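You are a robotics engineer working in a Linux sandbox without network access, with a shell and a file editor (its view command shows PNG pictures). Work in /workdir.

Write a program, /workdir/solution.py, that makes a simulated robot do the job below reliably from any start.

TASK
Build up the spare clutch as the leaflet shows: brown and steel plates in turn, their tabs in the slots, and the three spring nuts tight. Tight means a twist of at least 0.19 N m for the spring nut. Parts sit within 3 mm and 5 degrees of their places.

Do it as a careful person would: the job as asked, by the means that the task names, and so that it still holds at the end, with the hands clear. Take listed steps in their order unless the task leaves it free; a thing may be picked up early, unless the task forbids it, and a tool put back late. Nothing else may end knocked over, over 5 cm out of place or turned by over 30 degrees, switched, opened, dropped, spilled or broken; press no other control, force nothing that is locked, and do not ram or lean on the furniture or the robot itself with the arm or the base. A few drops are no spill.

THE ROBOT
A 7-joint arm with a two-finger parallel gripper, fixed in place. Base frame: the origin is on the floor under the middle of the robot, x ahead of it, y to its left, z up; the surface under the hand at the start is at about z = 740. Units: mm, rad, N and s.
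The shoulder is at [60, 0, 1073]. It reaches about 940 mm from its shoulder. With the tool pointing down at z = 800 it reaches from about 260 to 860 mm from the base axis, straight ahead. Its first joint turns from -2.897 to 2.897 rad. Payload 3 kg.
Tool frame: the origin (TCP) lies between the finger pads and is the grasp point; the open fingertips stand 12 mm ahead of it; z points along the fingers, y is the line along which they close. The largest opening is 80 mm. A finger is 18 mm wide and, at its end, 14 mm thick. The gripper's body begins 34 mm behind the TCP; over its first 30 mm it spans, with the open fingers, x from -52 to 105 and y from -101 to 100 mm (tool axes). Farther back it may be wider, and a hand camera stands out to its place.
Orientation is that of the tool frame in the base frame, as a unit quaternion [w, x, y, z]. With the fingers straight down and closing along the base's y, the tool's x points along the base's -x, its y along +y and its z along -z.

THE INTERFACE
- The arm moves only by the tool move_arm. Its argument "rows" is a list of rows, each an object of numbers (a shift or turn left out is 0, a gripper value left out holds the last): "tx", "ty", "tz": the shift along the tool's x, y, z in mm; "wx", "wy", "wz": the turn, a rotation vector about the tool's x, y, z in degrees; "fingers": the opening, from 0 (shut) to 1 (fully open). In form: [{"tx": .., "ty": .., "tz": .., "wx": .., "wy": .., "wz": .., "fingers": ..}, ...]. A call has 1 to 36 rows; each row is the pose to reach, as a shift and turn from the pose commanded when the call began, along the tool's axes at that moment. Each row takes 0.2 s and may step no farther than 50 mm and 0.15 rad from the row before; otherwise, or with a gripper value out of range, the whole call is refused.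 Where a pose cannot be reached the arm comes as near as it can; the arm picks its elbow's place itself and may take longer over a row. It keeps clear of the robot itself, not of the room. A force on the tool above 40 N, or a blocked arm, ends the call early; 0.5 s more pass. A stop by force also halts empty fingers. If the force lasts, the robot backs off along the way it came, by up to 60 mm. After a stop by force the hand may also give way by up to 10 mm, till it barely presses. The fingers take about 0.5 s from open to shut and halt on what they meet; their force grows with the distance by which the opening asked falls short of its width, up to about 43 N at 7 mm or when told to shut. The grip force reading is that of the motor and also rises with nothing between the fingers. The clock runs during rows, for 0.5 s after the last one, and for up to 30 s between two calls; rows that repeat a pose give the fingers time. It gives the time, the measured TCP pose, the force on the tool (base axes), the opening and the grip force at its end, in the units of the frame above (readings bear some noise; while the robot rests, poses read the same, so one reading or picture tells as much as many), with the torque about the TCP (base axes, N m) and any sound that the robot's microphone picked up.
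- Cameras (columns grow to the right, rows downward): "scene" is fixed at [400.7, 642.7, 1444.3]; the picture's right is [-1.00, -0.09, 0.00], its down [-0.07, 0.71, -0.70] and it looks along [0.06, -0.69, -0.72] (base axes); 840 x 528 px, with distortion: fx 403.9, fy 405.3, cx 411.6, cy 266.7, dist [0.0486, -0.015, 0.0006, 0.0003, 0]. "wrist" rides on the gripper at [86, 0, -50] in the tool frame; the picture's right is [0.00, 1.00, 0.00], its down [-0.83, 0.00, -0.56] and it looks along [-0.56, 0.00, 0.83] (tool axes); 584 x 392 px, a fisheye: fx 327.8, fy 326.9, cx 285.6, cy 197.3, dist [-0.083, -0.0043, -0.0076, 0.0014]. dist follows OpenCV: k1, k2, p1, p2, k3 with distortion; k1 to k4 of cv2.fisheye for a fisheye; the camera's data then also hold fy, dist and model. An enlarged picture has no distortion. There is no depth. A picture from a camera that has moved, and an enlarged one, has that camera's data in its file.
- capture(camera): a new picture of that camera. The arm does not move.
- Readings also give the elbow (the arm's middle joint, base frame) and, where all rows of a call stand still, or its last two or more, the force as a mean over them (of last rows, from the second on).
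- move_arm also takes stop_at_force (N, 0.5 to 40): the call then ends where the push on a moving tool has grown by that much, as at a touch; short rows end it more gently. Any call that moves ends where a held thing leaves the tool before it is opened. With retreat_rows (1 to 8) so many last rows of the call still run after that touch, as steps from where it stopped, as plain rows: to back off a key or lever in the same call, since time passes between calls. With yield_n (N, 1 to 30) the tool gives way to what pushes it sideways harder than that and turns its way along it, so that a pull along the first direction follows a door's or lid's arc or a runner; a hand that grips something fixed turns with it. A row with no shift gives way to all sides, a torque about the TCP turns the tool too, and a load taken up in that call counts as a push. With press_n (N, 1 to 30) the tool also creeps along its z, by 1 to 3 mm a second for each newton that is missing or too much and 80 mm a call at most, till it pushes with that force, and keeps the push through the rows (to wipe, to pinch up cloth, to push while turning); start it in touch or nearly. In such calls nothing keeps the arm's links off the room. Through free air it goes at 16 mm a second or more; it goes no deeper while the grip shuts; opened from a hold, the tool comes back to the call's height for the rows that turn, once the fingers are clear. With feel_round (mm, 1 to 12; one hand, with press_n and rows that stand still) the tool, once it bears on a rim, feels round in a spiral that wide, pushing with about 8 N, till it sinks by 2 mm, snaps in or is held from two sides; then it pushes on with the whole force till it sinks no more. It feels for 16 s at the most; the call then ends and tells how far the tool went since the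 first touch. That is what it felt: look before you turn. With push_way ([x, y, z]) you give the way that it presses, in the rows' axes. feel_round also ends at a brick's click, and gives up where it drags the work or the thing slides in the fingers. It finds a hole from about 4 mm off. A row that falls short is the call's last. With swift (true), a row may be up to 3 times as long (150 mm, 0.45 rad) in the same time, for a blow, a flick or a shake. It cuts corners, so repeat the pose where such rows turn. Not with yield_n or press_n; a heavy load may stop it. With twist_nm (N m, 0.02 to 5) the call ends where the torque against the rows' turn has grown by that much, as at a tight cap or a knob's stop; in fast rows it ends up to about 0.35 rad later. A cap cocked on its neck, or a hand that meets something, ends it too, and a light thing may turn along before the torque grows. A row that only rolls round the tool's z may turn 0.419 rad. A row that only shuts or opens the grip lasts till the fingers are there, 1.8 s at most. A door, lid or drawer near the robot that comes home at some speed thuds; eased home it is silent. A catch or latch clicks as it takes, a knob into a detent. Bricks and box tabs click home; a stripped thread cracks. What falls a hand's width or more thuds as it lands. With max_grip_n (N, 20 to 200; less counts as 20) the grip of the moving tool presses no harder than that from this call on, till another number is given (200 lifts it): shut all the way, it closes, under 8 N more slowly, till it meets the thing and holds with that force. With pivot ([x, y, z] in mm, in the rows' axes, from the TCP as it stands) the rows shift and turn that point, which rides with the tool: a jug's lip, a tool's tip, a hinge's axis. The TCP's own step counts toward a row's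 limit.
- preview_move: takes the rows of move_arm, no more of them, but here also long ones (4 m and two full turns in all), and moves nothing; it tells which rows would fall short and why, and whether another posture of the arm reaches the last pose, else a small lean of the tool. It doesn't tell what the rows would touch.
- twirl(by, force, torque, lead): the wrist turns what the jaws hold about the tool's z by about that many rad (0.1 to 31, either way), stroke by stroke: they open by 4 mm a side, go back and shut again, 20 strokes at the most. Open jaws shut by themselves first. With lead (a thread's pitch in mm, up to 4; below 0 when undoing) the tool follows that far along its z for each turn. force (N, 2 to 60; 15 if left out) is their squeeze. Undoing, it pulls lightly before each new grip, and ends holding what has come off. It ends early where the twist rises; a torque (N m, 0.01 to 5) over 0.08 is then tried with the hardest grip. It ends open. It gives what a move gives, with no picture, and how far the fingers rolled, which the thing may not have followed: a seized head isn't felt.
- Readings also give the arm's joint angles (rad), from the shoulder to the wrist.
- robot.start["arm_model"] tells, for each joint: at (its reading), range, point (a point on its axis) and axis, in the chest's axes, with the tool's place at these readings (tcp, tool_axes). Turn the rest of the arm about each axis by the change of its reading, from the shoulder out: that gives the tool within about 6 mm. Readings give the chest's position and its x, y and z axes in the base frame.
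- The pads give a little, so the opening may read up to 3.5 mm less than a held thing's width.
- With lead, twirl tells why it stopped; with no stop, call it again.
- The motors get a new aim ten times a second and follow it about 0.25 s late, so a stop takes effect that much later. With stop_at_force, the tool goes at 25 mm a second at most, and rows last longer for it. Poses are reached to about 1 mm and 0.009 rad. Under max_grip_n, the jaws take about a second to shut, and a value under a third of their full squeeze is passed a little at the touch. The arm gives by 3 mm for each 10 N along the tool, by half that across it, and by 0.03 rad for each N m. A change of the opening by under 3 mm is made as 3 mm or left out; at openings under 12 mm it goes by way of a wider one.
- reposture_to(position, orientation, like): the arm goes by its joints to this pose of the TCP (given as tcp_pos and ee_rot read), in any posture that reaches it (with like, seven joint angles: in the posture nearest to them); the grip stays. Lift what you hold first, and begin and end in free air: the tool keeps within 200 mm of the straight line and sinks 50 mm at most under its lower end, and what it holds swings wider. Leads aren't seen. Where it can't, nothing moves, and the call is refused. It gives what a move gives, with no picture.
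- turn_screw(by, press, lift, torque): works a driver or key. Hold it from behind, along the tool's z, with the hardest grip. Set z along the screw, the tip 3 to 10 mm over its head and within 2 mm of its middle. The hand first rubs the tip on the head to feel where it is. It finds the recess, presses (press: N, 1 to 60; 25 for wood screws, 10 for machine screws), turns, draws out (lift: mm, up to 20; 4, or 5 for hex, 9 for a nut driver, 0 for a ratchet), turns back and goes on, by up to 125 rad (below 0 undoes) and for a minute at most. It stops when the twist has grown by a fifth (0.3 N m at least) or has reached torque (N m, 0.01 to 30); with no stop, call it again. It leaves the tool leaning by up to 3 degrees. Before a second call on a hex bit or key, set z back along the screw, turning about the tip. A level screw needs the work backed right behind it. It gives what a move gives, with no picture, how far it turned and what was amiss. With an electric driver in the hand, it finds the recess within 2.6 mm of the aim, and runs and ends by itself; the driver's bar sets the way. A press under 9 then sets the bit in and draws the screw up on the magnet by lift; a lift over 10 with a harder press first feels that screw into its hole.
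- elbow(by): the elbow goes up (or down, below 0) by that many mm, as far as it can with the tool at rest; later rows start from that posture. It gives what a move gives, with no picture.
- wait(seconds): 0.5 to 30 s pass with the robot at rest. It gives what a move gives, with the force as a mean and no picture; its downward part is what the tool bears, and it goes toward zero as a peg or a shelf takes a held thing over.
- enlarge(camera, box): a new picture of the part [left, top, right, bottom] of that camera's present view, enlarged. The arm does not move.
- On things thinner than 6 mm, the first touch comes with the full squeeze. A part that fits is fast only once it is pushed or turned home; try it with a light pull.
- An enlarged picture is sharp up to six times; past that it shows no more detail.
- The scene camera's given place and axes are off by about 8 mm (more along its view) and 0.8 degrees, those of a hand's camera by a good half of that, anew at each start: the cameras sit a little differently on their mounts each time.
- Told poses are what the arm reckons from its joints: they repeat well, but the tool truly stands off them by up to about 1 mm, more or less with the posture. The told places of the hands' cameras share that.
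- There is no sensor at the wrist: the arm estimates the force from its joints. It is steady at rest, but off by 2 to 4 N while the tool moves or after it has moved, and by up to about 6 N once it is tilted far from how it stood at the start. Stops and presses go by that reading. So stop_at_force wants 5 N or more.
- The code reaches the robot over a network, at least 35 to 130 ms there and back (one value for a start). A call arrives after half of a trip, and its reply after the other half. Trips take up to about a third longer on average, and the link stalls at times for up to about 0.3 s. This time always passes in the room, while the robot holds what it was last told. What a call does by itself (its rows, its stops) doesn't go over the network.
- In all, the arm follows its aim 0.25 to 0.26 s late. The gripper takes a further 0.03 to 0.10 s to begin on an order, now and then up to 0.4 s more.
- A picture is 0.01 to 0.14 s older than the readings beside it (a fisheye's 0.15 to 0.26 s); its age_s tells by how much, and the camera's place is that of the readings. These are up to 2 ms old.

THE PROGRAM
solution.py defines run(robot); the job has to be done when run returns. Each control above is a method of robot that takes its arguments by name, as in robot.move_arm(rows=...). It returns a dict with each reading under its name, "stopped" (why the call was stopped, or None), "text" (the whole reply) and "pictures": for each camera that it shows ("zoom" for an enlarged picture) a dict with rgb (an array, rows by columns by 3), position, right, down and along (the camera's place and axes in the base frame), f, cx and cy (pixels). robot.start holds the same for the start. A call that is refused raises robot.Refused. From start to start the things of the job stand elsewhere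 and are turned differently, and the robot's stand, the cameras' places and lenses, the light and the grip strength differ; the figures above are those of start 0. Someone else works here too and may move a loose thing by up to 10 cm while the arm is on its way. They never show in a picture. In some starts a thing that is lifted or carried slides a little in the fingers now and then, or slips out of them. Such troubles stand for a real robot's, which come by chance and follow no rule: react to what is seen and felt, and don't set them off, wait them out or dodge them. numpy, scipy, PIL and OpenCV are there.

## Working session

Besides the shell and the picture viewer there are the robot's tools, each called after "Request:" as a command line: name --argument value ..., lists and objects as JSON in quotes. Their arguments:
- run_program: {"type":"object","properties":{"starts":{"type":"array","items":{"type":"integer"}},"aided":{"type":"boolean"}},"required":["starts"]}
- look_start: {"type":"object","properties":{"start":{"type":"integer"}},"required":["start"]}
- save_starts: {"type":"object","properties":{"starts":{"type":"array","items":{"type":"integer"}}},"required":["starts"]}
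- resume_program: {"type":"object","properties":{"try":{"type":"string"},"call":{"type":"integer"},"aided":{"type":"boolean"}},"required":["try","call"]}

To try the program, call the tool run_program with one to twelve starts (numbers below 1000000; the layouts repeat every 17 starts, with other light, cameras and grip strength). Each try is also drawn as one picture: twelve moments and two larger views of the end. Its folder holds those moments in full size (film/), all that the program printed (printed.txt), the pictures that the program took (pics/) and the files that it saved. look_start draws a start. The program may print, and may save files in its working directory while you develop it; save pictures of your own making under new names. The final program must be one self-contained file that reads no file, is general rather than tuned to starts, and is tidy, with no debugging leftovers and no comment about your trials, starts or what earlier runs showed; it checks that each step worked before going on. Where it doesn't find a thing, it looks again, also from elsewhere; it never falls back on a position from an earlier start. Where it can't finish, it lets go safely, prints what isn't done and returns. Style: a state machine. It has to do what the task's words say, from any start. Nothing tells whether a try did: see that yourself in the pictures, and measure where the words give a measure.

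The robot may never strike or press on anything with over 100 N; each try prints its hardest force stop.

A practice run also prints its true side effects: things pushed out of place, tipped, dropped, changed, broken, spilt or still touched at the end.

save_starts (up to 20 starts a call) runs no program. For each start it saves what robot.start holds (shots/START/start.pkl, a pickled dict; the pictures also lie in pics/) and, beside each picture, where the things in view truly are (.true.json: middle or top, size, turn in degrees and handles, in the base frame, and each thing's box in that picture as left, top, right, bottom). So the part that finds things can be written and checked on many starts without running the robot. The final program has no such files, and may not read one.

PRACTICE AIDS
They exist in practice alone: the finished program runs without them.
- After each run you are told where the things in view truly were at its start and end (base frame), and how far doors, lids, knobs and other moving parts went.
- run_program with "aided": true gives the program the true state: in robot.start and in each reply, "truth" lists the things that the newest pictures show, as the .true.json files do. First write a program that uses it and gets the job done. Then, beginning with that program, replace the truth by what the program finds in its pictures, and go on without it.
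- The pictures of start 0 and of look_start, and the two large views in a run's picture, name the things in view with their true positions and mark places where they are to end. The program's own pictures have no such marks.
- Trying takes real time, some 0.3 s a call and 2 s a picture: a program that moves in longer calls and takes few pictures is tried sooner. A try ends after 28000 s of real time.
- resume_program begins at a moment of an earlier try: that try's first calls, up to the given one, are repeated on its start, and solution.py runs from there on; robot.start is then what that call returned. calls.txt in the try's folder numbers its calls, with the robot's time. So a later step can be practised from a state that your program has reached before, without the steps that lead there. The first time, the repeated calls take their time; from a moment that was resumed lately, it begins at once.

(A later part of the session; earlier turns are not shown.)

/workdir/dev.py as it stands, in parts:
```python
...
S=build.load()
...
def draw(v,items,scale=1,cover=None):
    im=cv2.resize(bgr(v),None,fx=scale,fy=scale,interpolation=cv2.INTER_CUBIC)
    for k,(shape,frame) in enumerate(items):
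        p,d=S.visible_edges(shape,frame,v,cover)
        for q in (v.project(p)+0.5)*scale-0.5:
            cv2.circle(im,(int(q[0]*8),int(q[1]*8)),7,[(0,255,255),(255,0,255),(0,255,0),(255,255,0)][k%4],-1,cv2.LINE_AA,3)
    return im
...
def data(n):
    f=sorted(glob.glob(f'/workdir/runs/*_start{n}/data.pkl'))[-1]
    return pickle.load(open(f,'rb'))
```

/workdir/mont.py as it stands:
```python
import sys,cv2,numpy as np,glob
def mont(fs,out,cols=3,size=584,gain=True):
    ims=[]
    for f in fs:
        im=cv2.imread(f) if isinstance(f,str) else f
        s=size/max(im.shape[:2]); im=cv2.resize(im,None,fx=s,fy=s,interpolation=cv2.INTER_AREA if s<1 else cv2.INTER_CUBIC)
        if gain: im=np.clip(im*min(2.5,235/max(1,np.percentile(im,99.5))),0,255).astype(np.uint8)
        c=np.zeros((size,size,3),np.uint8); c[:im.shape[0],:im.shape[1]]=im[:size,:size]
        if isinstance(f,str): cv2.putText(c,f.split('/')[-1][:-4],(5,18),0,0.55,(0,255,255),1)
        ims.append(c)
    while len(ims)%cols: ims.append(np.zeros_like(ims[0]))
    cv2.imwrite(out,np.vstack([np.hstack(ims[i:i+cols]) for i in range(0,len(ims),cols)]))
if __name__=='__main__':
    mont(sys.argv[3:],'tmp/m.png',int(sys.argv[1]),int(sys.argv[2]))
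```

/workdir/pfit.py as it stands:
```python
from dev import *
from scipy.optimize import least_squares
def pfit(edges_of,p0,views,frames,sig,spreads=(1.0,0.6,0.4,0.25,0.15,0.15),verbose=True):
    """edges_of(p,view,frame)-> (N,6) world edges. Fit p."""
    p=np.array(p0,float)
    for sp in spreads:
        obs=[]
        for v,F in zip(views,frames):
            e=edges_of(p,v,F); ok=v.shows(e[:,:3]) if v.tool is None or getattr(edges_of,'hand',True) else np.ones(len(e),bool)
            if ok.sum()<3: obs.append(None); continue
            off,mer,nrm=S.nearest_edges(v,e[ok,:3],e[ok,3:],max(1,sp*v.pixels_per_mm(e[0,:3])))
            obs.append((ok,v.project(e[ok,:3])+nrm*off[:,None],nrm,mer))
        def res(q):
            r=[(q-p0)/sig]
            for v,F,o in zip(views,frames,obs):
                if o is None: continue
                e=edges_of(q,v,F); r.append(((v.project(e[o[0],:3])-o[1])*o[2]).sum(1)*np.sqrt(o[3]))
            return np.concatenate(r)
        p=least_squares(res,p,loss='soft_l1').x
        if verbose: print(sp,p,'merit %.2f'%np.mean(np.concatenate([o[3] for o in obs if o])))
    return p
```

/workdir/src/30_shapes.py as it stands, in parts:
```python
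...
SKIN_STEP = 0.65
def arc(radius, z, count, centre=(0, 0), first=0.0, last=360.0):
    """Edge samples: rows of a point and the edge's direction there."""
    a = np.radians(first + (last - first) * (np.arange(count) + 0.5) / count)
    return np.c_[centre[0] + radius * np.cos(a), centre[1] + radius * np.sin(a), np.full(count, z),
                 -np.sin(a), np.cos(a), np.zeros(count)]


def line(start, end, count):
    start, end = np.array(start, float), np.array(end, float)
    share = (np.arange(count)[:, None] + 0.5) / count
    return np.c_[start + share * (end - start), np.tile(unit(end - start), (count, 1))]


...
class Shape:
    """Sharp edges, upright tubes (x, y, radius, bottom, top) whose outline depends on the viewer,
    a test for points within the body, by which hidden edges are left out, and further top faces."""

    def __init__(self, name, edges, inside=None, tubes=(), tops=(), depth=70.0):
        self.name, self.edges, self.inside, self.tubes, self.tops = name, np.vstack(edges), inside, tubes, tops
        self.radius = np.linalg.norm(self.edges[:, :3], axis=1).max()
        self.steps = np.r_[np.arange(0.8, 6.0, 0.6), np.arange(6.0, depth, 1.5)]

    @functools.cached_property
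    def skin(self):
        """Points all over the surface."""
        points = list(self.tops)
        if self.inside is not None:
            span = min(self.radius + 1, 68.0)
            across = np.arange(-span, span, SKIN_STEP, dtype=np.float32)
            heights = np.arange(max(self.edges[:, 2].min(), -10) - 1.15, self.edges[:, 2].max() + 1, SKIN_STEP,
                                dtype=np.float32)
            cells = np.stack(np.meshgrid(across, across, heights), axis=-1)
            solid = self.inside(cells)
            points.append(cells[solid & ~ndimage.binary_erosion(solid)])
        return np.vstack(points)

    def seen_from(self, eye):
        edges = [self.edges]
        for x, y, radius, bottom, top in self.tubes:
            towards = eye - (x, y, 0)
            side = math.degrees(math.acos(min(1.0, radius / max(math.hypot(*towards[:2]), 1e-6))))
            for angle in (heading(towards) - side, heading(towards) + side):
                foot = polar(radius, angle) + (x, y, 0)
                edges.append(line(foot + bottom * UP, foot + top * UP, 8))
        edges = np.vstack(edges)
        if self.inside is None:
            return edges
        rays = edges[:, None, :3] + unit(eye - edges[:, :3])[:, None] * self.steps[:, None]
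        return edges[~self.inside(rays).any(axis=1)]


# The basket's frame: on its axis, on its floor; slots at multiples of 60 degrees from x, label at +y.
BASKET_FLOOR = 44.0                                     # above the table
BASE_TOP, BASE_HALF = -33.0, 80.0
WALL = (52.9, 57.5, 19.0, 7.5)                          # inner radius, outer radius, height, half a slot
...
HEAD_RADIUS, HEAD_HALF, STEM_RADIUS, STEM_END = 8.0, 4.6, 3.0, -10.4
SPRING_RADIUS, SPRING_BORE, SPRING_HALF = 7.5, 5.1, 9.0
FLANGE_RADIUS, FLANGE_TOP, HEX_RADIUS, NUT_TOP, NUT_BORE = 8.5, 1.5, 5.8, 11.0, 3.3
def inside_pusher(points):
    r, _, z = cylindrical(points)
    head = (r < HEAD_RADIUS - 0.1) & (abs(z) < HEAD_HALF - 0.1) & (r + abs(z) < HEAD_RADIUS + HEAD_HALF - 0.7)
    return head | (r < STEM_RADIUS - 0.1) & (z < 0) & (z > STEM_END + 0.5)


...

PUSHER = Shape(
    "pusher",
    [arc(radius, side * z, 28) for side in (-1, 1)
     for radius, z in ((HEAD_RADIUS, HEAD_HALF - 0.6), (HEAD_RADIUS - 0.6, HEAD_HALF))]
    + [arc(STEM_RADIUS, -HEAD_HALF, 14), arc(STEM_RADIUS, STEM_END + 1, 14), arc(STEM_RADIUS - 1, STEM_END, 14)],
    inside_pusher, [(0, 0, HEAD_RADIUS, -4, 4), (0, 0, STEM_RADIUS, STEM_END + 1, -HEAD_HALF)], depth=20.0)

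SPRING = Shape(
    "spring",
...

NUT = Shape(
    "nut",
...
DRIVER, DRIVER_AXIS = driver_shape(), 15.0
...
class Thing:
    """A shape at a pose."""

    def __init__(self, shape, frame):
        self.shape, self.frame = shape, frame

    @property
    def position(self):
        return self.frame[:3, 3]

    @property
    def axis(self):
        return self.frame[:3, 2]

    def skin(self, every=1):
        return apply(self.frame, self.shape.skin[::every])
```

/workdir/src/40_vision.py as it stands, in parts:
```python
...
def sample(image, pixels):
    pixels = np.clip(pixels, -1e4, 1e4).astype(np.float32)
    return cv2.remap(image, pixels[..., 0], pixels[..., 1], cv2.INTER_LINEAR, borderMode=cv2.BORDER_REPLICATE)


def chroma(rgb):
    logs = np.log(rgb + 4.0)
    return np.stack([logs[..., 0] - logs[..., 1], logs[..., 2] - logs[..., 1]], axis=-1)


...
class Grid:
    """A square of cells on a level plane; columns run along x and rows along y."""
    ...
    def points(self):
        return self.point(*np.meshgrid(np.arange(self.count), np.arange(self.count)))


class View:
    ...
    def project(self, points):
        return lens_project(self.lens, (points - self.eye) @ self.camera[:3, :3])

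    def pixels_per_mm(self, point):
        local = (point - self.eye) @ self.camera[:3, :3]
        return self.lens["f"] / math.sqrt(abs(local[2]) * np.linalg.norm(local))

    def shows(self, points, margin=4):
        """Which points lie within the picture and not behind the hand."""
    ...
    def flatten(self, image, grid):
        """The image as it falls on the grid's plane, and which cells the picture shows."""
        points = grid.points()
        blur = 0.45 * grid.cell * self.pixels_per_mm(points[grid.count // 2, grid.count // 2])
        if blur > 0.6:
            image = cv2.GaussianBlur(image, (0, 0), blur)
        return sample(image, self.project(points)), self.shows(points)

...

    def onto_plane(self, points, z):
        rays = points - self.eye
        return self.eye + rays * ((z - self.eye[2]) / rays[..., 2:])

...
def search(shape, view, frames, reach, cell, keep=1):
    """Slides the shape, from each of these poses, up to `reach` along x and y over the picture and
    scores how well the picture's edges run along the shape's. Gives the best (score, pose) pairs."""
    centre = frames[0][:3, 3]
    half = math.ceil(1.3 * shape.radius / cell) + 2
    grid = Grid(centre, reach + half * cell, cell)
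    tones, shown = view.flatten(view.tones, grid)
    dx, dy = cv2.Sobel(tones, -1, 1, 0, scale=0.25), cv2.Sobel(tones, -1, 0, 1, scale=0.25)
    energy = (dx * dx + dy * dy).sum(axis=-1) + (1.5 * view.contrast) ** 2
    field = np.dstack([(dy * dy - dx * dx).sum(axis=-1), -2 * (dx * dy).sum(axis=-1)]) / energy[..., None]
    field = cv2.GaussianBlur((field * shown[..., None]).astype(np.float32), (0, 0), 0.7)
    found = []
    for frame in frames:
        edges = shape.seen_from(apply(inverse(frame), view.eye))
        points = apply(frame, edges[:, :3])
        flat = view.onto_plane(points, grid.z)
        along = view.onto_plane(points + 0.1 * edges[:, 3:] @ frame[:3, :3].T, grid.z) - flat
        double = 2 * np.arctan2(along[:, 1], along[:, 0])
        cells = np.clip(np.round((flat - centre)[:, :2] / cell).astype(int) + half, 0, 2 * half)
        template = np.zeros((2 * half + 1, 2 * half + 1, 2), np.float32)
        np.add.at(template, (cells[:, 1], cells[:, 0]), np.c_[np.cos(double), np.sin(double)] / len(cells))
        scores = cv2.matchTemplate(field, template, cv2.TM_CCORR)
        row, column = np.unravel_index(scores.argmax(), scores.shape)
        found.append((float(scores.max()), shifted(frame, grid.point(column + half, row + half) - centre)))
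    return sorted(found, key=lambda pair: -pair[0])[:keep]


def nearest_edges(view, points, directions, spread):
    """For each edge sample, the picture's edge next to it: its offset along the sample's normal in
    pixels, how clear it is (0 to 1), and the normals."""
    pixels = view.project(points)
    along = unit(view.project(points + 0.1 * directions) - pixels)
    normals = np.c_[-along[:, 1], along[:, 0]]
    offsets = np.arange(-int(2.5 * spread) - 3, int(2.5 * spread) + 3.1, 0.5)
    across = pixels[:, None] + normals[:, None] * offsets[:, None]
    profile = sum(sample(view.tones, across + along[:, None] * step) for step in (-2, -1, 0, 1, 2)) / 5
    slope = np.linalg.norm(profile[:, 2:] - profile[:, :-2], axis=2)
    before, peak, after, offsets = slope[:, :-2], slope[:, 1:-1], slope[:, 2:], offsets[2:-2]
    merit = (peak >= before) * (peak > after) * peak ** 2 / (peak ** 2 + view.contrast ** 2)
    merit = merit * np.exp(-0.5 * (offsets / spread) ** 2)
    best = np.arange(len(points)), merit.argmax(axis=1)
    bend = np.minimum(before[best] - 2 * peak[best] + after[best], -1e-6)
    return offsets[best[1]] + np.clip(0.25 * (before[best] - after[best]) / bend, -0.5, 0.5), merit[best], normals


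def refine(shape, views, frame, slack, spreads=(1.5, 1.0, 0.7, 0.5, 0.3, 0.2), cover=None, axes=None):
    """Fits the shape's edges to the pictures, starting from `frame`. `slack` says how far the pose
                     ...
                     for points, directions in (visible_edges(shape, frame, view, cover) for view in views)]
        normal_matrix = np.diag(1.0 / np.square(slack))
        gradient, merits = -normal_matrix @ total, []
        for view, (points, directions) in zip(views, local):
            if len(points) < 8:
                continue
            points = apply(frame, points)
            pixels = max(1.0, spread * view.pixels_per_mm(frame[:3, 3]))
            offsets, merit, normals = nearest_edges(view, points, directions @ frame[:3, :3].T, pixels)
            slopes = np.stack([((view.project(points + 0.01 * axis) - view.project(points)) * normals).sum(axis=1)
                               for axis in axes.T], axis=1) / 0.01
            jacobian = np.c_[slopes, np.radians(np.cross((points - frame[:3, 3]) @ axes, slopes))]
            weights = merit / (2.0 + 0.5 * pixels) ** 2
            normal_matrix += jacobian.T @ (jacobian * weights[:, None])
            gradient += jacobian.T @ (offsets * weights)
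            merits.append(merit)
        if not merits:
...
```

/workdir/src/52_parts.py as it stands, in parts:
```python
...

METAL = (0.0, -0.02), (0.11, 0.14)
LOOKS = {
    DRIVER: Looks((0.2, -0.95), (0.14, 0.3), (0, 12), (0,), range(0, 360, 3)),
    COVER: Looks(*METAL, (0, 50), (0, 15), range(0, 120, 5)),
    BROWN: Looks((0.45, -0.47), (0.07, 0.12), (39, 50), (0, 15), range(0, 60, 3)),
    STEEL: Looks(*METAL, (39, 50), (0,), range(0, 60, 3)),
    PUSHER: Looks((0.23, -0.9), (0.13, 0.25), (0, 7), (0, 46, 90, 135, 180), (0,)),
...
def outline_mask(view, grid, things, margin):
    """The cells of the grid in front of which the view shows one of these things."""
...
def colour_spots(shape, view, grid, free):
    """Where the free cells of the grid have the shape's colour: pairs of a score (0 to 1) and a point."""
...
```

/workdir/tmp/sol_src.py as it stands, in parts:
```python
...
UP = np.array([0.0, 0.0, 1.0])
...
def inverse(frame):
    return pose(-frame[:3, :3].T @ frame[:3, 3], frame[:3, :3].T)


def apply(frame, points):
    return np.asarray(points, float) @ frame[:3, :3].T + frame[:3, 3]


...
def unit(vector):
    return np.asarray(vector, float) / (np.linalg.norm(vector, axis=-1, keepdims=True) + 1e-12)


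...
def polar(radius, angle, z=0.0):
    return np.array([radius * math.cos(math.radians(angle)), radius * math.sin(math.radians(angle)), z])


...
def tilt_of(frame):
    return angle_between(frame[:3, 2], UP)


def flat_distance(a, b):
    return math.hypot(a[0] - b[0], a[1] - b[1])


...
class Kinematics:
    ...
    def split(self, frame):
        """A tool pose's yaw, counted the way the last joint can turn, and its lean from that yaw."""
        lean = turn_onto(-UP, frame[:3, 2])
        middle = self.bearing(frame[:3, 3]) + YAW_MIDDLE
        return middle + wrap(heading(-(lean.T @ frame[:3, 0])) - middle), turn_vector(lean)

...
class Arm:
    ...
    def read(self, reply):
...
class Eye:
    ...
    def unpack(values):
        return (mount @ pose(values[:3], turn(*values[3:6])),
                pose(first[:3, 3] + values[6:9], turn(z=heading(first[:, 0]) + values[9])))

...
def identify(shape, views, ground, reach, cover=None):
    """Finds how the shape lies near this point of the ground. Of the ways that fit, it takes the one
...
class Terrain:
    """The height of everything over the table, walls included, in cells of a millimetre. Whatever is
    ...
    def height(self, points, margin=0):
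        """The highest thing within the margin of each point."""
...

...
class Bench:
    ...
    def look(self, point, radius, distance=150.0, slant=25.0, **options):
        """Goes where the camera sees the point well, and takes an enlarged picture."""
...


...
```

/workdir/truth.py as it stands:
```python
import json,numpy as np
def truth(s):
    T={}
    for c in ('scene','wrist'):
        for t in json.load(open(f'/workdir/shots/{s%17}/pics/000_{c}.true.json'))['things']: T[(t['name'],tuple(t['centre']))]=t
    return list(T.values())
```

View /workdir/tmp/m.png

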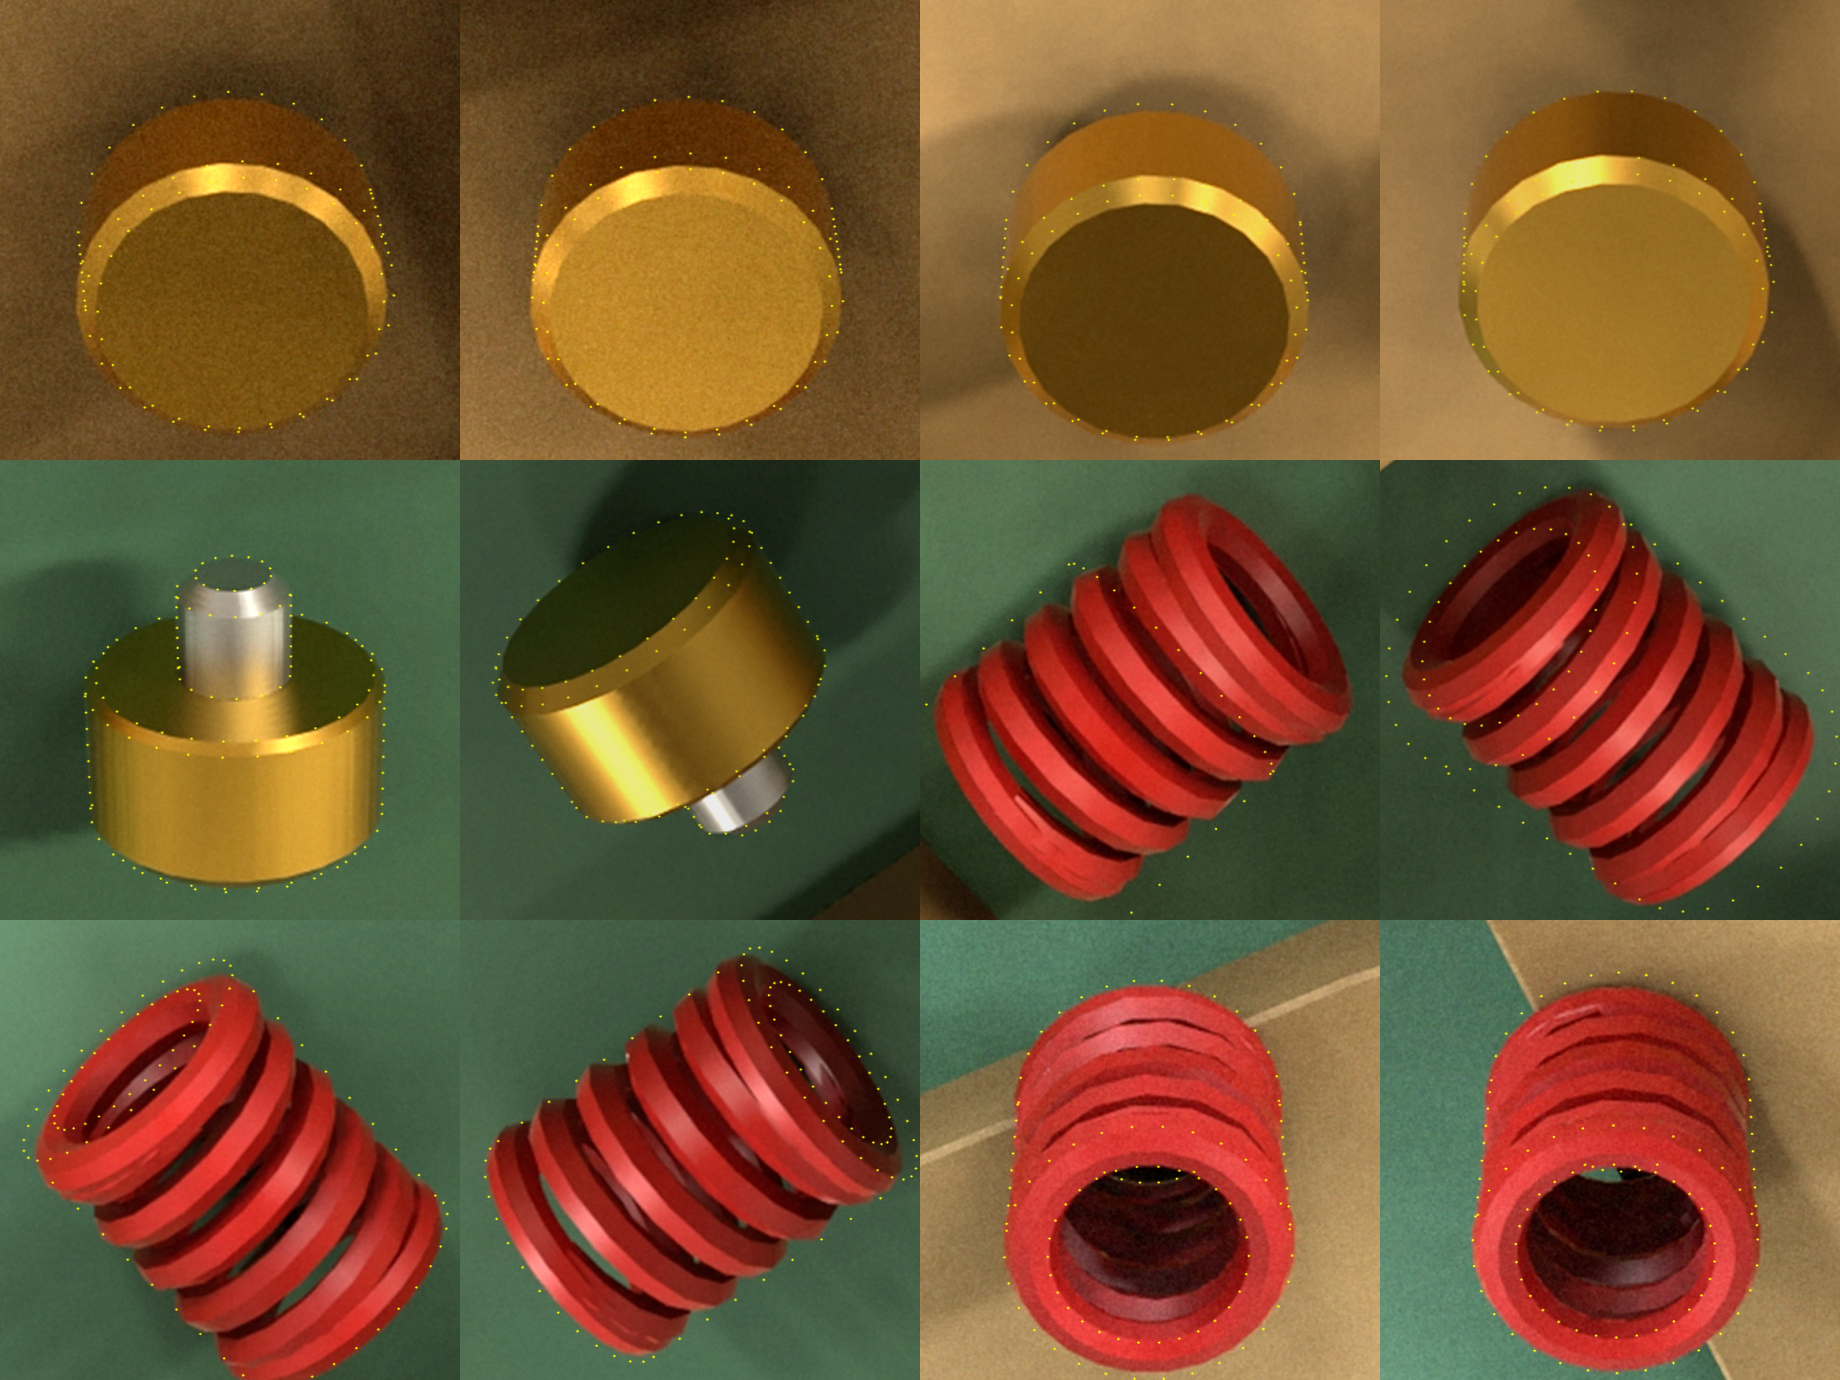

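```bash
cd /workdir && python3 - <<'EOF'
s=open('src/30_shapes.py').read()
s=s.replace('''    def seen_from(self, eye):
        edges = [self.edges]
        for x, y, radius, bottom, top in self.tubes:''','''    def tones(self, view):
        """The image in which to look for the edges."""
        return view.tones

    def outlines(self, eye):
        edges = [self.edges]
        for x, y, radius, bottom, top in self.tubes:''')
s=s.replace('''                edges.append(line(foot + bottom * UP, foot + top * UP, 8))
        edges = np.vstack(edges)
        if self.inside''','''                edges.append(line(foot + bottom * UP, foot + top * UP, 8))
        return np.vstack(edges)

    def seen_from(self, eye):
        edges = self.outlines(eye)
        if self.inside''')
s=s.replace('''

# The basket's frame''','''

class Coil(Shape):
    """A spring, whose `edges` are the middle lines of its end turns. Only its red outline counts."""

    def tones(self, view):
        return view.redness

    def seen_from(self, eye):
        edges = self.outlines(eye)
        turns, sides = edges[:len(self.edges)], edges[len(self.edges):]
        across = unit(np.cross(turns[:, 3:], eye - turns[:, :3]))
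        across *= np.sign((across[:, :2] * turns[:, :2]).sum(axis=1, keepdims=True))
        outer = across[:, 2] * turns[:, 2] > 0
        return np.vstack([sides, np.c_[turns[:, :3] + WIRE_RADIUS * across, turns[:, 3:]][outer]])


# The basket's frame''',1)
old=s[s.index('SPRING = Shape('):s.index('NUT = Shape(')]
s=s.replace(old,'''SPRING = Coil(
    "spring", [arc(SPRING_RADIUS - WIRE_RADIUS, side * (SPRING_HALF - WIRE_RADIUS), 48) for side in (-1, 1)],
    inside_spring, [(0, 0, SPRING_RADIUS - 0.3, WIRE_RADIUS - SPRING_HALF, SPRING_HALF - WIRE_RADIUS)])

''')
s=s.replace("SPRING_RADIUS, SPRING_BORE, SPRING_HALF = 7.5, 5.1, 9.0","SPRING_RADIUS, SPRING_BORE, SPRING_HALF, WIRE_RADIUS = 7.5, 5.1, 9.0, 1.4")
s=s.replace('''            heights = np.arange(max(self.edges[:, 2].min(), -10) - 1.15, self.edges[:, 2].max() + 1, SKIN_STEP,
                                dtype=np.float32)''','''            heights = np.arange(max(self.edges[:, 2].min(), -10) - 2.45, self.edges[:, 2].max() + 2, SKIN_STEP,
                                dtype=np.float32)''')
open('src/30_shapes.py','w').write(s)
s=open('src/40_vision.py').read()
s=s.replace('''    @property
    def eye(self):''','''    @functools.cached_property
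    def redness(self):
        red = chroma(cv2.GaussianBlur(self.rgb, (0, 0), 0.7))[..., 0] - np.float32(self.cast[0])
        return 30.0 * np.tanh((cv2.GaussianBlur(red, (0, 0), 0.7)[..., None] - 0.62) / 0.12) * np.ones(3, np.float32)

    @property
    def eye(self):''')
s=s.replace("view.flatten(view.tones, grid)","view.flatten(shape.tones(view), grid)")
s=s.replace("def nearest_edges(view, points,","def nearest_edges(view, tones, points,")
s=s.replace("sum(sample(view.tones, across","sum(sample(tones, across")
s=s.replace("nearest_edges(view, points, directions @ frame[:3, :3].T, pixels)","nearest_edges(view, shape.tones(view), points, directions @ frame[:3, :3].T, pixels)")
open('src/40_vision.py','w').write(s)
s=open('pfit.py').read()
s=s.replace("S.nearest_edges(v,e","S.nearest_edges(v,v.redness if red else v.tones,e").replace("verbose=True","verbose=True,red=False")
open('pfit.py','w').write(s)
EOF
cat > t7.py <<'EOF'
from pfit import *
import sys
def world(sh,v,F):
    e=sh.seen_from(S.apply(S.inverse(F),v.eye)); return np.c_[S.apply(F,e[:,:3]),e[:,3:]@F[:3,:3].T]
def items(key):
    out=[]
    for n in (0,1,2,3,4,5,6,7,8,9,11,12,15):
        D=data(n); T=S.Terrain(D['table'],D['half'],[S.Thing(S.SPRING_BOARD,D['things']['spring board'])])
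        for name,c,yaw,tilt,vs in D['parts']:
            if name.endswith(key) and (key!='spring' or tilt>0 or len(out)%3==0):
                g=c.copy(); g[2]=T.height(g); out.append((n,tilt,[unpack(d) for d in vs],g))
    return out
def residual_by_group(sh,groups,fits):
    for name,sel in groups:
        o=[];m=[]
        for V,F in fits:
            for v in V:
                e=sh.seen_from(S.apply(S.inverse(F),v.eye)); e=e[sel(e)]
                if len(e)<2: continue
                P=S.apply(F,e[:,:3]); ppm=v.pixels_per_mm(P[0])
                off,mer,nrm=S.nearest_edges(v,sh.tones(v),P,e[:,3:]@F[:3,:3].T,0.4*ppm)
                rad=S.unit(e[:,:3]*(1,1,0))@F[:3,:3].T
                jr=((v.project(P+0.01*rad)-v.project(P))*nrm).sum(1)/0.01; jz=((v.project(P+0.01*F[:3,2])-v.project(P))*nrm).sum(1)/0.01
                o.append(np.c_[jr,jz,off,mer])
        o=np.vstack(o); w=np.sqrt(o[:,3])
        x=least_squares(lambda x:np.r_[(o[:,:2]@x-o[:,2])*w,x],[0,0],loss='soft_l1').x
        print(name,len(o),'dr,dz',x,'merit %.2f'%o[:,3].mean())
key=sys.argv[1]; sh={'pusher':S.PUSHER,'spring':S.SPRING}[key]; fits=[]
for n,tilt,V,g in items(key):
    F,q=S.identify(sh,V,g,12); fits.append((V,F)); print(n,tilt,'%.1f'%S.tilt_of(F),'q %.2f'%q,(F[:3,3]-g).round(1))
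if key=='pusher':
    rz=np.unique(np.c_[np.hypot(sh.edges[:,0],sh.edges[:,1]),sh.edges[:,2]].round(2),axis=0)
    G=[(str(a),lambda e,a=a:(np.abs(np.hypot(e[:,0],e[:,1])-a[0])<0.02)&(np.abs(e[:,2]-a[1])<0.02)&(np.abs(e[:,5])<0.1)) for a in rz]
    G+=[('tube',lambda e:(np.abs(e[:,5])>0.9)&(e[:,2]>-4.6)),('stem',lambda e:(np.abs(e[:,5])>0.9)&(e[:,2]<-4.6))]
else:
    up=lambda e:np.abs(e[:,5])<0.1
    G=[('tube',lambda e:~up(e)),('top',lambda e:up(e)&(e[:,2]>0)),('bottom',lambda e:up(e)&(e[:,2]<0))]
residual_by_group(sh,G,fits)
mont([draw(v,[(sh,F)],2)[292:-292,292:-292] for V,F in fits[:9] for v in V],'tmp/m.png',6,310)
EOF
python3 - <<'EOF'
s=open('/workdir/src/30_shapes.py').read()
old=s[s.index('PUSHER = Shape('):s.index('SPRING = Coil(')]
s=s.replace(old,'''PUSHER = Shape(
    "pusher",
    [arc(radius, z, 28) for radius, z in ((HEAD_RADIUS - 1, HEAD_HALF), (HEAD_RADIUS, HEAD_HALF - 1),
                                          (HEAD_RADIUS, 0.6 - HEAD_HALF), (HEAD_RADIUS - 0.6, -HEAD_HALF))]
    + [arc(STEM_RADIUS, -HEAD_HALF, 14), arc(STEM_RADIUS, STEM_END + 1, 14), arc(STEM_RADIUS - 1, STEM_END, 14)],
    inside_pusher, [(0, 0, HEAD_RADIUS, -3.5, 3), (0, 0, STEM_RADIUS, STEM_END + 1, -HEAD_HALF)], depth=20.0)

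''')
s=s.replace("(r + abs(z) < HEAD_RADIUS + HEAD_HALF - 0.7)","(r + abs(z) < HEAD_RADIUS + HEAD_HALF - 1.1)")
open('/workdir/src/30_shapes.py','w').write(s)
EOF
python3 t7.py pusher; python3 t7.py spring
```

```text
0 180 179.8 q 0.70 [ 0.4 -0.3  4.9]
1 90 89.6 q 0.66 [2.7 1.4 8. ]
2 0 0.2 q 0.74 [-0.3 -0.7  9.5]
3 180 179.7 q 0.81 [-0.5 -1.2  5.8]
4 0 0.8 q 0.62 [-0.3 -0.1 10.6]
5 90 90.2 q 0.73 [2.  2.  8.1]
6 0 1.0 q 0.54 [ 0.5 -0.1 10.5]
7 0 0.2 q 0.66 [-0.5 -0.8 10.8]
8 180 180.0 q 0.79 [-0.2 -0.4  4.3]
9 0 0.9 q 0.67 [-0.1  0.5 10.4]
11 0 0.4 q 0.68 [ 0.6  0.1 10.1]
12 0 0.5 q 0.70 [-0.3 -0.4 10.6]
15 0 0.2 q 0.76 [ 0.4 -1.5 10.4]
[  2.  -10.4] 130 dr,dz [-0.    0.02] merit 0.75
[ 3.  -9.4] 128 dr,dz [0.02 0.07] merit 0.86
[ 3.  -4.6] 73 dr,dz [-0.02  0.02] merit 0.77
[7.  4.6] 513 dr,dz [-0.01  0.02] merit 0.75
[ 7.4 -4.6] 354 dr,dz [0.09 0.03] merit 0.80
[ 8. -4.] 476 dr,dz [-0.05  0.01] merit 0.79
[8.  3.6] 588 dr,dz [-0.03 -0.07] merit 0.82
tube 416 dr,dz [-0.09 -0.  ] merit 0.72
stem 150 dr,dz [-0.01  0.  ] merit 0.83
0 0 1.0 q 0.77 [ 0.2 -0.3  9.3]
2 90 91.3 q 0.68 [-1.  -0.5  7.1]
7 90 92.2 q 0.77 [-0.2 -0.8  7. ]
7 0 0.8 q 0.90 [-0.2 -1.1  9. ]
8 90 92.1 q 0.69 [-0.1 -0.1  7.3]
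9 90 89.7 q 0.72 [ 0.  -0.1  6.8]
9 0 0.9 q 0.85 [0.  0.  9.2]
11 90 92.2 q 0.58 [0.8 0.2 7.5]
15 90 94.7 q 0.66 [ 1.1 -1.9  7.2]
tube 288 dr,dz [-0.05  0.  ] merit 0.79
top 441 dr,dz [-0.08 -0.05] merit 0.91
bottom 423 dr,dz [-0.1   0.04] merit 0.91
```

View /workdir/tmp/m.png

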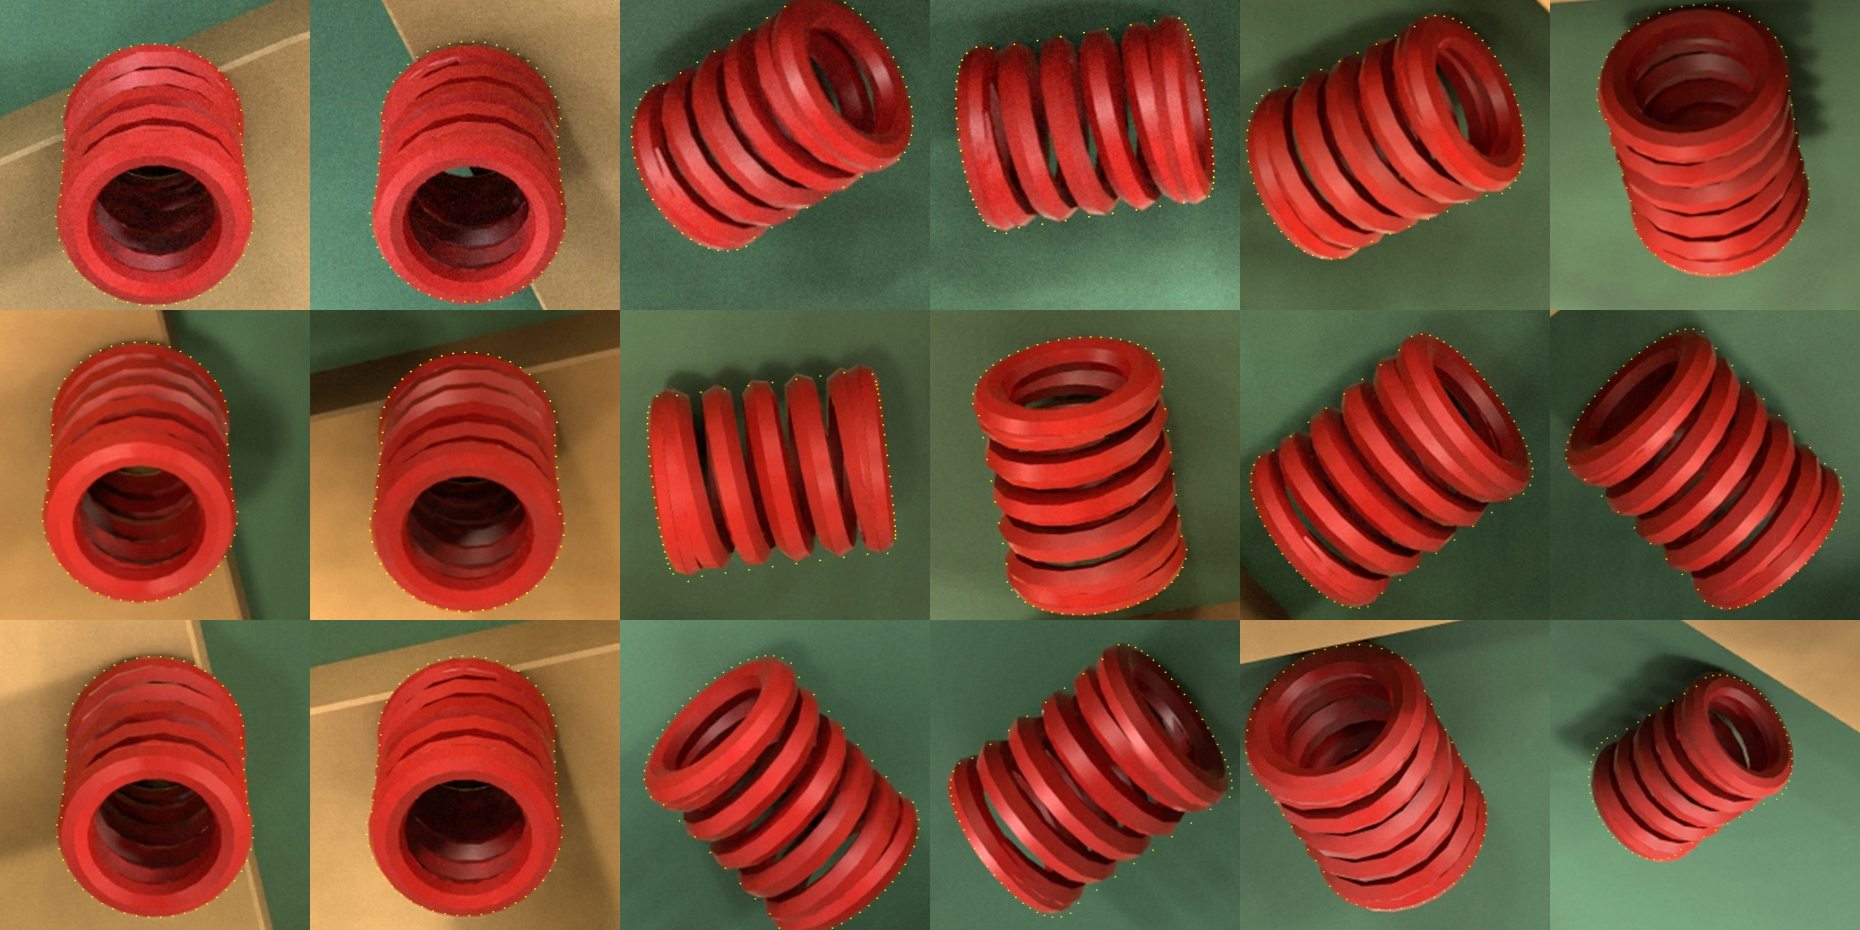

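```bash
cd /workdir && python3 - <<'EOF'
s=open('src/30_shapes.py').read()
s=s.replace("(HEAD_RADIUS, 0.6 - HEAD_HALF), (HEAD_RADIUS - 0.6, -HEAD_HALF)","(HEAD_RADIUS, 0.5 - HEAD_HALF), (HEAD_RADIUS - 0.5, -HEAD_HALF)")
open('src/30_shapes.py','w').write(s)
s=open('src/40_vision.py').read()
s=s.replace("[..., None] - 0.62) / 0.12)","[..., None] - 0.58) / 0.12)")
s=s.replace('''    def onto_plane(self, points, z):''','''    def middle(self, z):
        """The point at this height that lies in the middle of the picture."""
        height, width = self.rgb.shape[:2]
        ray = ((width / 2 - self.lens["cx"]) / self.lens["f"], (height / 2 - self.lens["cy"]) / self.lens["f"], 1.0)
        return self.onto_plane(apply(self.camera, ray), z)

    def onto_plane(self, points, z):''')
open('src/40_vision.py','w').write(s)
EOF
cat > src/57_find.py <<'EOF'
def find_loose(views, table, half, fixed, wanted, masked):
    """Looks for as many things of each shape as are wanted, the large ones first. `fixed` are the
    things known to stand on the table; in front of the `masked` ones it does not look."""
    grids = [Grid(view.middle(table[2, 3] + 17), 200, 1.5) for view in views]
    free = [(np.abs(apply(inverse(table), grid.points())[..., :2]) < half - 8).all(axis=-1)
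            & ~outline_mask(view, grid, masked, 3.0) for view, grid in zip(views, grids)]
    found = []
    for shape in LOOKS:
        terrain = Terrain(table, half, fixed + found)
        spots = [(score, point, index) for index, view in enumerate(views) if wanted.get(shape)
                 for score, point in colour_spots(shape, view, grids[index], free[index])]
        fits, tried = [], []
        for score, point, index in sorted(spots, key=lambda spot: -spot[0]):
            seen = [views[index].onto_plane(thing.position, point[2]) for _, thing in fits]
            if any(flat_distance(point, other) < 0.4 * shape.radius + 7 for other in seen + tried):
                continue
            if len(tried) > 3 or len(fits) >= wanted[shape] and score < 0.7 * fits[wanted[shape] - 1][0]:
                break
            ground = np.r_[point[:2], terrain.height(point + polar(LOOKS[shape].radii[0], 45))]
            others = sorted((view for view in views if view is not views[index] and view.shows(point, 25)),
                            key=lambda view: flat_distance(view.eye, point))
            frame, quality = identify(shape, [views[index]] + others[:2], ground, 30 if shape is DRIVER else 12,
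                                      terrain.buries)
            print('   spot', shape.name, round(score, 2), point.round(), len(others), 'q', round(quality, 2), frame[:3, 3].round(1), round(tilt_of(frame)))  # DEV
            if quality < LEAST_QUALITY:
                tried.append(point)
            elif all(np.linalg.norm(frame[:3, 3] - thing.position) > 10 for _, thing in fits):
                fits.append((score, Thing(shape, frame)))
        things = [thing for _, thing in fits[:wanted.get(shape, 0)]]
        free = [cells & ~outline_mask(view, grid, things, 3.0) for cells, view, grid in zip(free, views, grids)]
        found += things
    return found


EOF
sed -i 's/^METAL = (0.0, -0.02), (0.11, 0.14)/LEAST_QUALITY = 0.42\nMETAL = (0.0, -0.02), (0.11, 0.14)/' src/52_parts.py
cat > t8.py <<'EOF'
from dev import *
import sys
SH={'spring':S.SPRING,'nut':S.NUT,'pusher':S.PUSHER,'plate':S.COVER,'brown':S.BROWN}
for n in map(int,sys.argv[1:]):
    D=data(n); V=[unpack(d) for d in D['survey']]; t=time.time()
    B,q=S.refine(S.SPRING_BOARD,V,D['things']['spring board'],(3,3,1,0.1,0.1,1),(3,2,1.5,1,0.7,0.5))
    fixed=[S.Thing(S.BASKET,D['things']['basket']),S.Thing(S.LEAFLET,D['things']['leaflet']),S.Thing(S.SPRING_BOARD,B),S.Thing(S.PLATE_BOARD,D['things']['plate board'])]
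    print('start',n)
    found=S.find_loose(V,D['table'],D['half'],fixed,{S.DRIVER:1,S.COVER:1,S.BROWN:1,S.PUSHER:1,S.SPRING:3,S.NUT:3},fixed[:2])
    for name,c,yaw,tilt,vs in D['parts']:
        sh=SH['brown' if 'brown' in name else name.split()[-1]]; mid=(sh.skin.max(0)+sh.skin.min(0))/2
        e=[(np.linalg.norm(S.apply(f.frame,mid)-c),S.tilt_of(f.frame)) for f in found if f.shape is sh]
        d,tl=min(e) if e else (999,0)
        if d>3 or min(abs(tl-tilt),abs(180-tl-tilt) if sh is S.SPRING else 99)>8: print('  BAD',name,c,tilt,round(d,1),round(tl))
    print('  driver',[S.apply(S.inverse(B),f.position) for f in found if f.shape is S.DRIVER],'%.1fs'%(time.time()-t))
EOF
python3 t8.py 0 3 8 11
```

```text
start 0
   spot nut driver 0.75 [ 399. -282.  757.] 1 q 0.56 [ 396.8 -300.9  763.1] 0
   spot nut driver 0.72 [ 401. -200.  757.] 1 q 0.37 [ 381.  -222.7  745.7] 0
   spot pressure plate 0.96 [ 634. -199.  757.] 2 q 0.7 [ 636.1 -199.3  757.5] 0
   spot brown plate 0.57 [ 591. -343.  757.] 2 q 0.8 [ 590.1 -343.4  756.8] 0
   spot pusher 0.6 [ 588. -346.  757.] 2 q 0.7 [ 591.2 -349.2  753.4] 178
   spot spring 0.83 [ 513. -129.  757.] 1 q 0.8 [ 513.1 -133.3  758.1] 1
   spot spring 0.79 [ 368. -138.  757.] 1 q 0.8 [ 367.4 -140.9  757.3] 2
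   spot spring 0.77 [ 522. -426.  757.] 1 q 0.82 [ 523.3 -428.6  747.7] 2
   spot nut 0.84 [ 452. -211.  757.] 2 q 0.69 [ 450.1 -210.3  749.2] 1
   spot nut 0.81 [ 431. -137.  757.] 1 q 0.65 [ 428.5 -136.4  749.5] 1
   spot nut 0.8 [ 466. -362.  757.] 2 q 0.69 [ 465.7 -359.7  749.8] 4
   spot nut 0.72 [ 859. -165.  757.] 0 q 0.0 [ 844.8 -179.4  991.3] 0
   spot nut 0.68 [ 780. -166.  757.] 1 q 0.14 [ 784.7 -177.5  829.6] 2
  driver [array([  33.02, -118.41,   14.36])] 14.1s
start 3
   spot nut driver 0.72 [530. 247. 756.] 2 q 0.19 [532.  260.6 752.7] 0
   spot nut driver 0.72 [586. 189. 756.] 1 q 0.56 [598.4 173.1 757.8] 0
   spot pressure plate 0.94 [859. 260. 756.] 1 q 0.69 [858.3 260.2 747.9] 12
   spot brown plate 0.58 [766. 282. 756.] 3 q 0.72 [764.6 280.4 755.6] 1
   spot pusher 0.59 [439. 318. 756.] 1 q 0.59 [440.9 318.8 743. ] 178
   spot spring 0.85 [654. 210. 756.] 3 q 0.65 [650.7 208.5 755.6] 1
   spot spring 0.8 [667. 267. 756.] 1 q 0.64 [669.9 263.4 756.9] 2
   spot spring 0.71 [590. 370. 756.] 1 q 0.75 [592.4 368.  756.9] 2
   spot nut 0.8 [492. 223. 756.] 1 q 0.72 [496.4 221.5 744.4] 33
   spot nut 0.78 [557. 303. 756.] 3 q 0.62 [556.6 300.7 748.2] 1
   spot nut 0.69 [618. 438. 756.] 1 q 0.69 [621.6 438.9 748.3] 1
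   spot nut 0.62 [740. 503. 756.] 1 q 0.73 [733.1 519.9 789.6] 111
   spot nut 0.56 [808. 563. 756.] 0 q 0.0 [793.2 549.  960.7] 0
   spot nut 0.5 [751. 590. 756.] 1 q 0.0 [733.6 573.  911.7] 0
  driver [array([  33.25, -118.4 ,   11.1 ])] 14.1s
start 8
   spot nut driver 0.73 [529. 242. 757.] 2 q 0.15 [528.7 252.8 752.5] 0
   spot nut driver 0.68 [589. 183. 757.] 1 q 0.56 [601.4 168.9 760.1] 0
   spot pressure plate 0.94 [793. 214. 757.] 2 q 0.74 [795.3 213.2 751.1] 13
   spot brown plate 0.39 [769. 281. 757.] 3 q 0.84 [764.5 279.9 763.7] 13
   spot pusher 0.61 [689. 494. 757.] 1 q 0.82 [683.4 499.5 744.1] 179
   spot spring 0.86 [717. 146. 757.] 1 q 0.78 [714.6 144.2 757.6] 3
   spot spring 0.85 [444. 294. 757.] 0 q 0.61 [446.1 297.  745.2] 93
   spot spring 0.67 [581. 408. 757.] 1 q 0.84 [578.9 406.8 758.9] 5
   spot nut 0.8 [841. 445. 757.] 1 q 0.41 [822.5 437.2 793.3] 102
   spot nut 0.73 [484. 258. 757.] 1 q 0.8 [488.6 258.2 748.8] 2
   spot nut 0.66 [654. 380. 757.] 3 q 0.77 [659.1 379.3 749. ] 0
   spot nut 0.62 [480. 329. 757.] 1 q 0.77 [482.9 323.1 748.4] 105
  driver [array([  32.91, -117.95,   11.31])] 12.3s
start 11
   spot nut driver 0.75 [ 501. -251.  757.] 1 q 0.24 [ 480.9 -272.2  749.1] 0
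   spot nut driver 0.73 [ 500. -332.  757.] 2 q 0.51 [ 496.6 -351.   763.7] 0
   spot pressure plate 0.93 [ 753. -348.  757.] 0 q 0.73 [ 755.6 -348.4  755. ] 17
   spot brown plate 0.46 [ 690. -395.  757.] 3 q 0.81 [ 689.4 -393.6  757.4] 0
   spot pusher 0.89 [ 598. -456.  757.] 2 q 0.8 [ 598.2 -453.4  760.6] 1
   spot spring 0.88 [ 540. -350.  757.] 2 q 0.8 [ 538.  -348.7  758.3] 2
   spot spring 0.84 [ 665. -252.  757.] 2 q 0.7 [ 667.8 -248.3  759.5] 3
   spot spring 0.84 [ 441. -321.  757.] 0 q 0.77 [ 443.3 -323.1  745.3] 88
   spot nut 0.86 [ 774. -462.  757.] 1 q 0.73 [ 773.5 -459.8  741. ] 1
   spot nut 0.81 [ 548. -417.  757.] 2 q 0.68 [ 547.2 -416.5  749.3] 1
   spot nut 0.81 [ 561. -293.  757.] 1 q 0.71 [ 558.8 -293.6  749.7] 1
   spot nut 0.74 [ 858. -208.  757.] 1 q 0.09 [ 859.5 -215.3  835.7] 34
  driver [array([  32.52, -118.42,   14.46])] 11.4s
```

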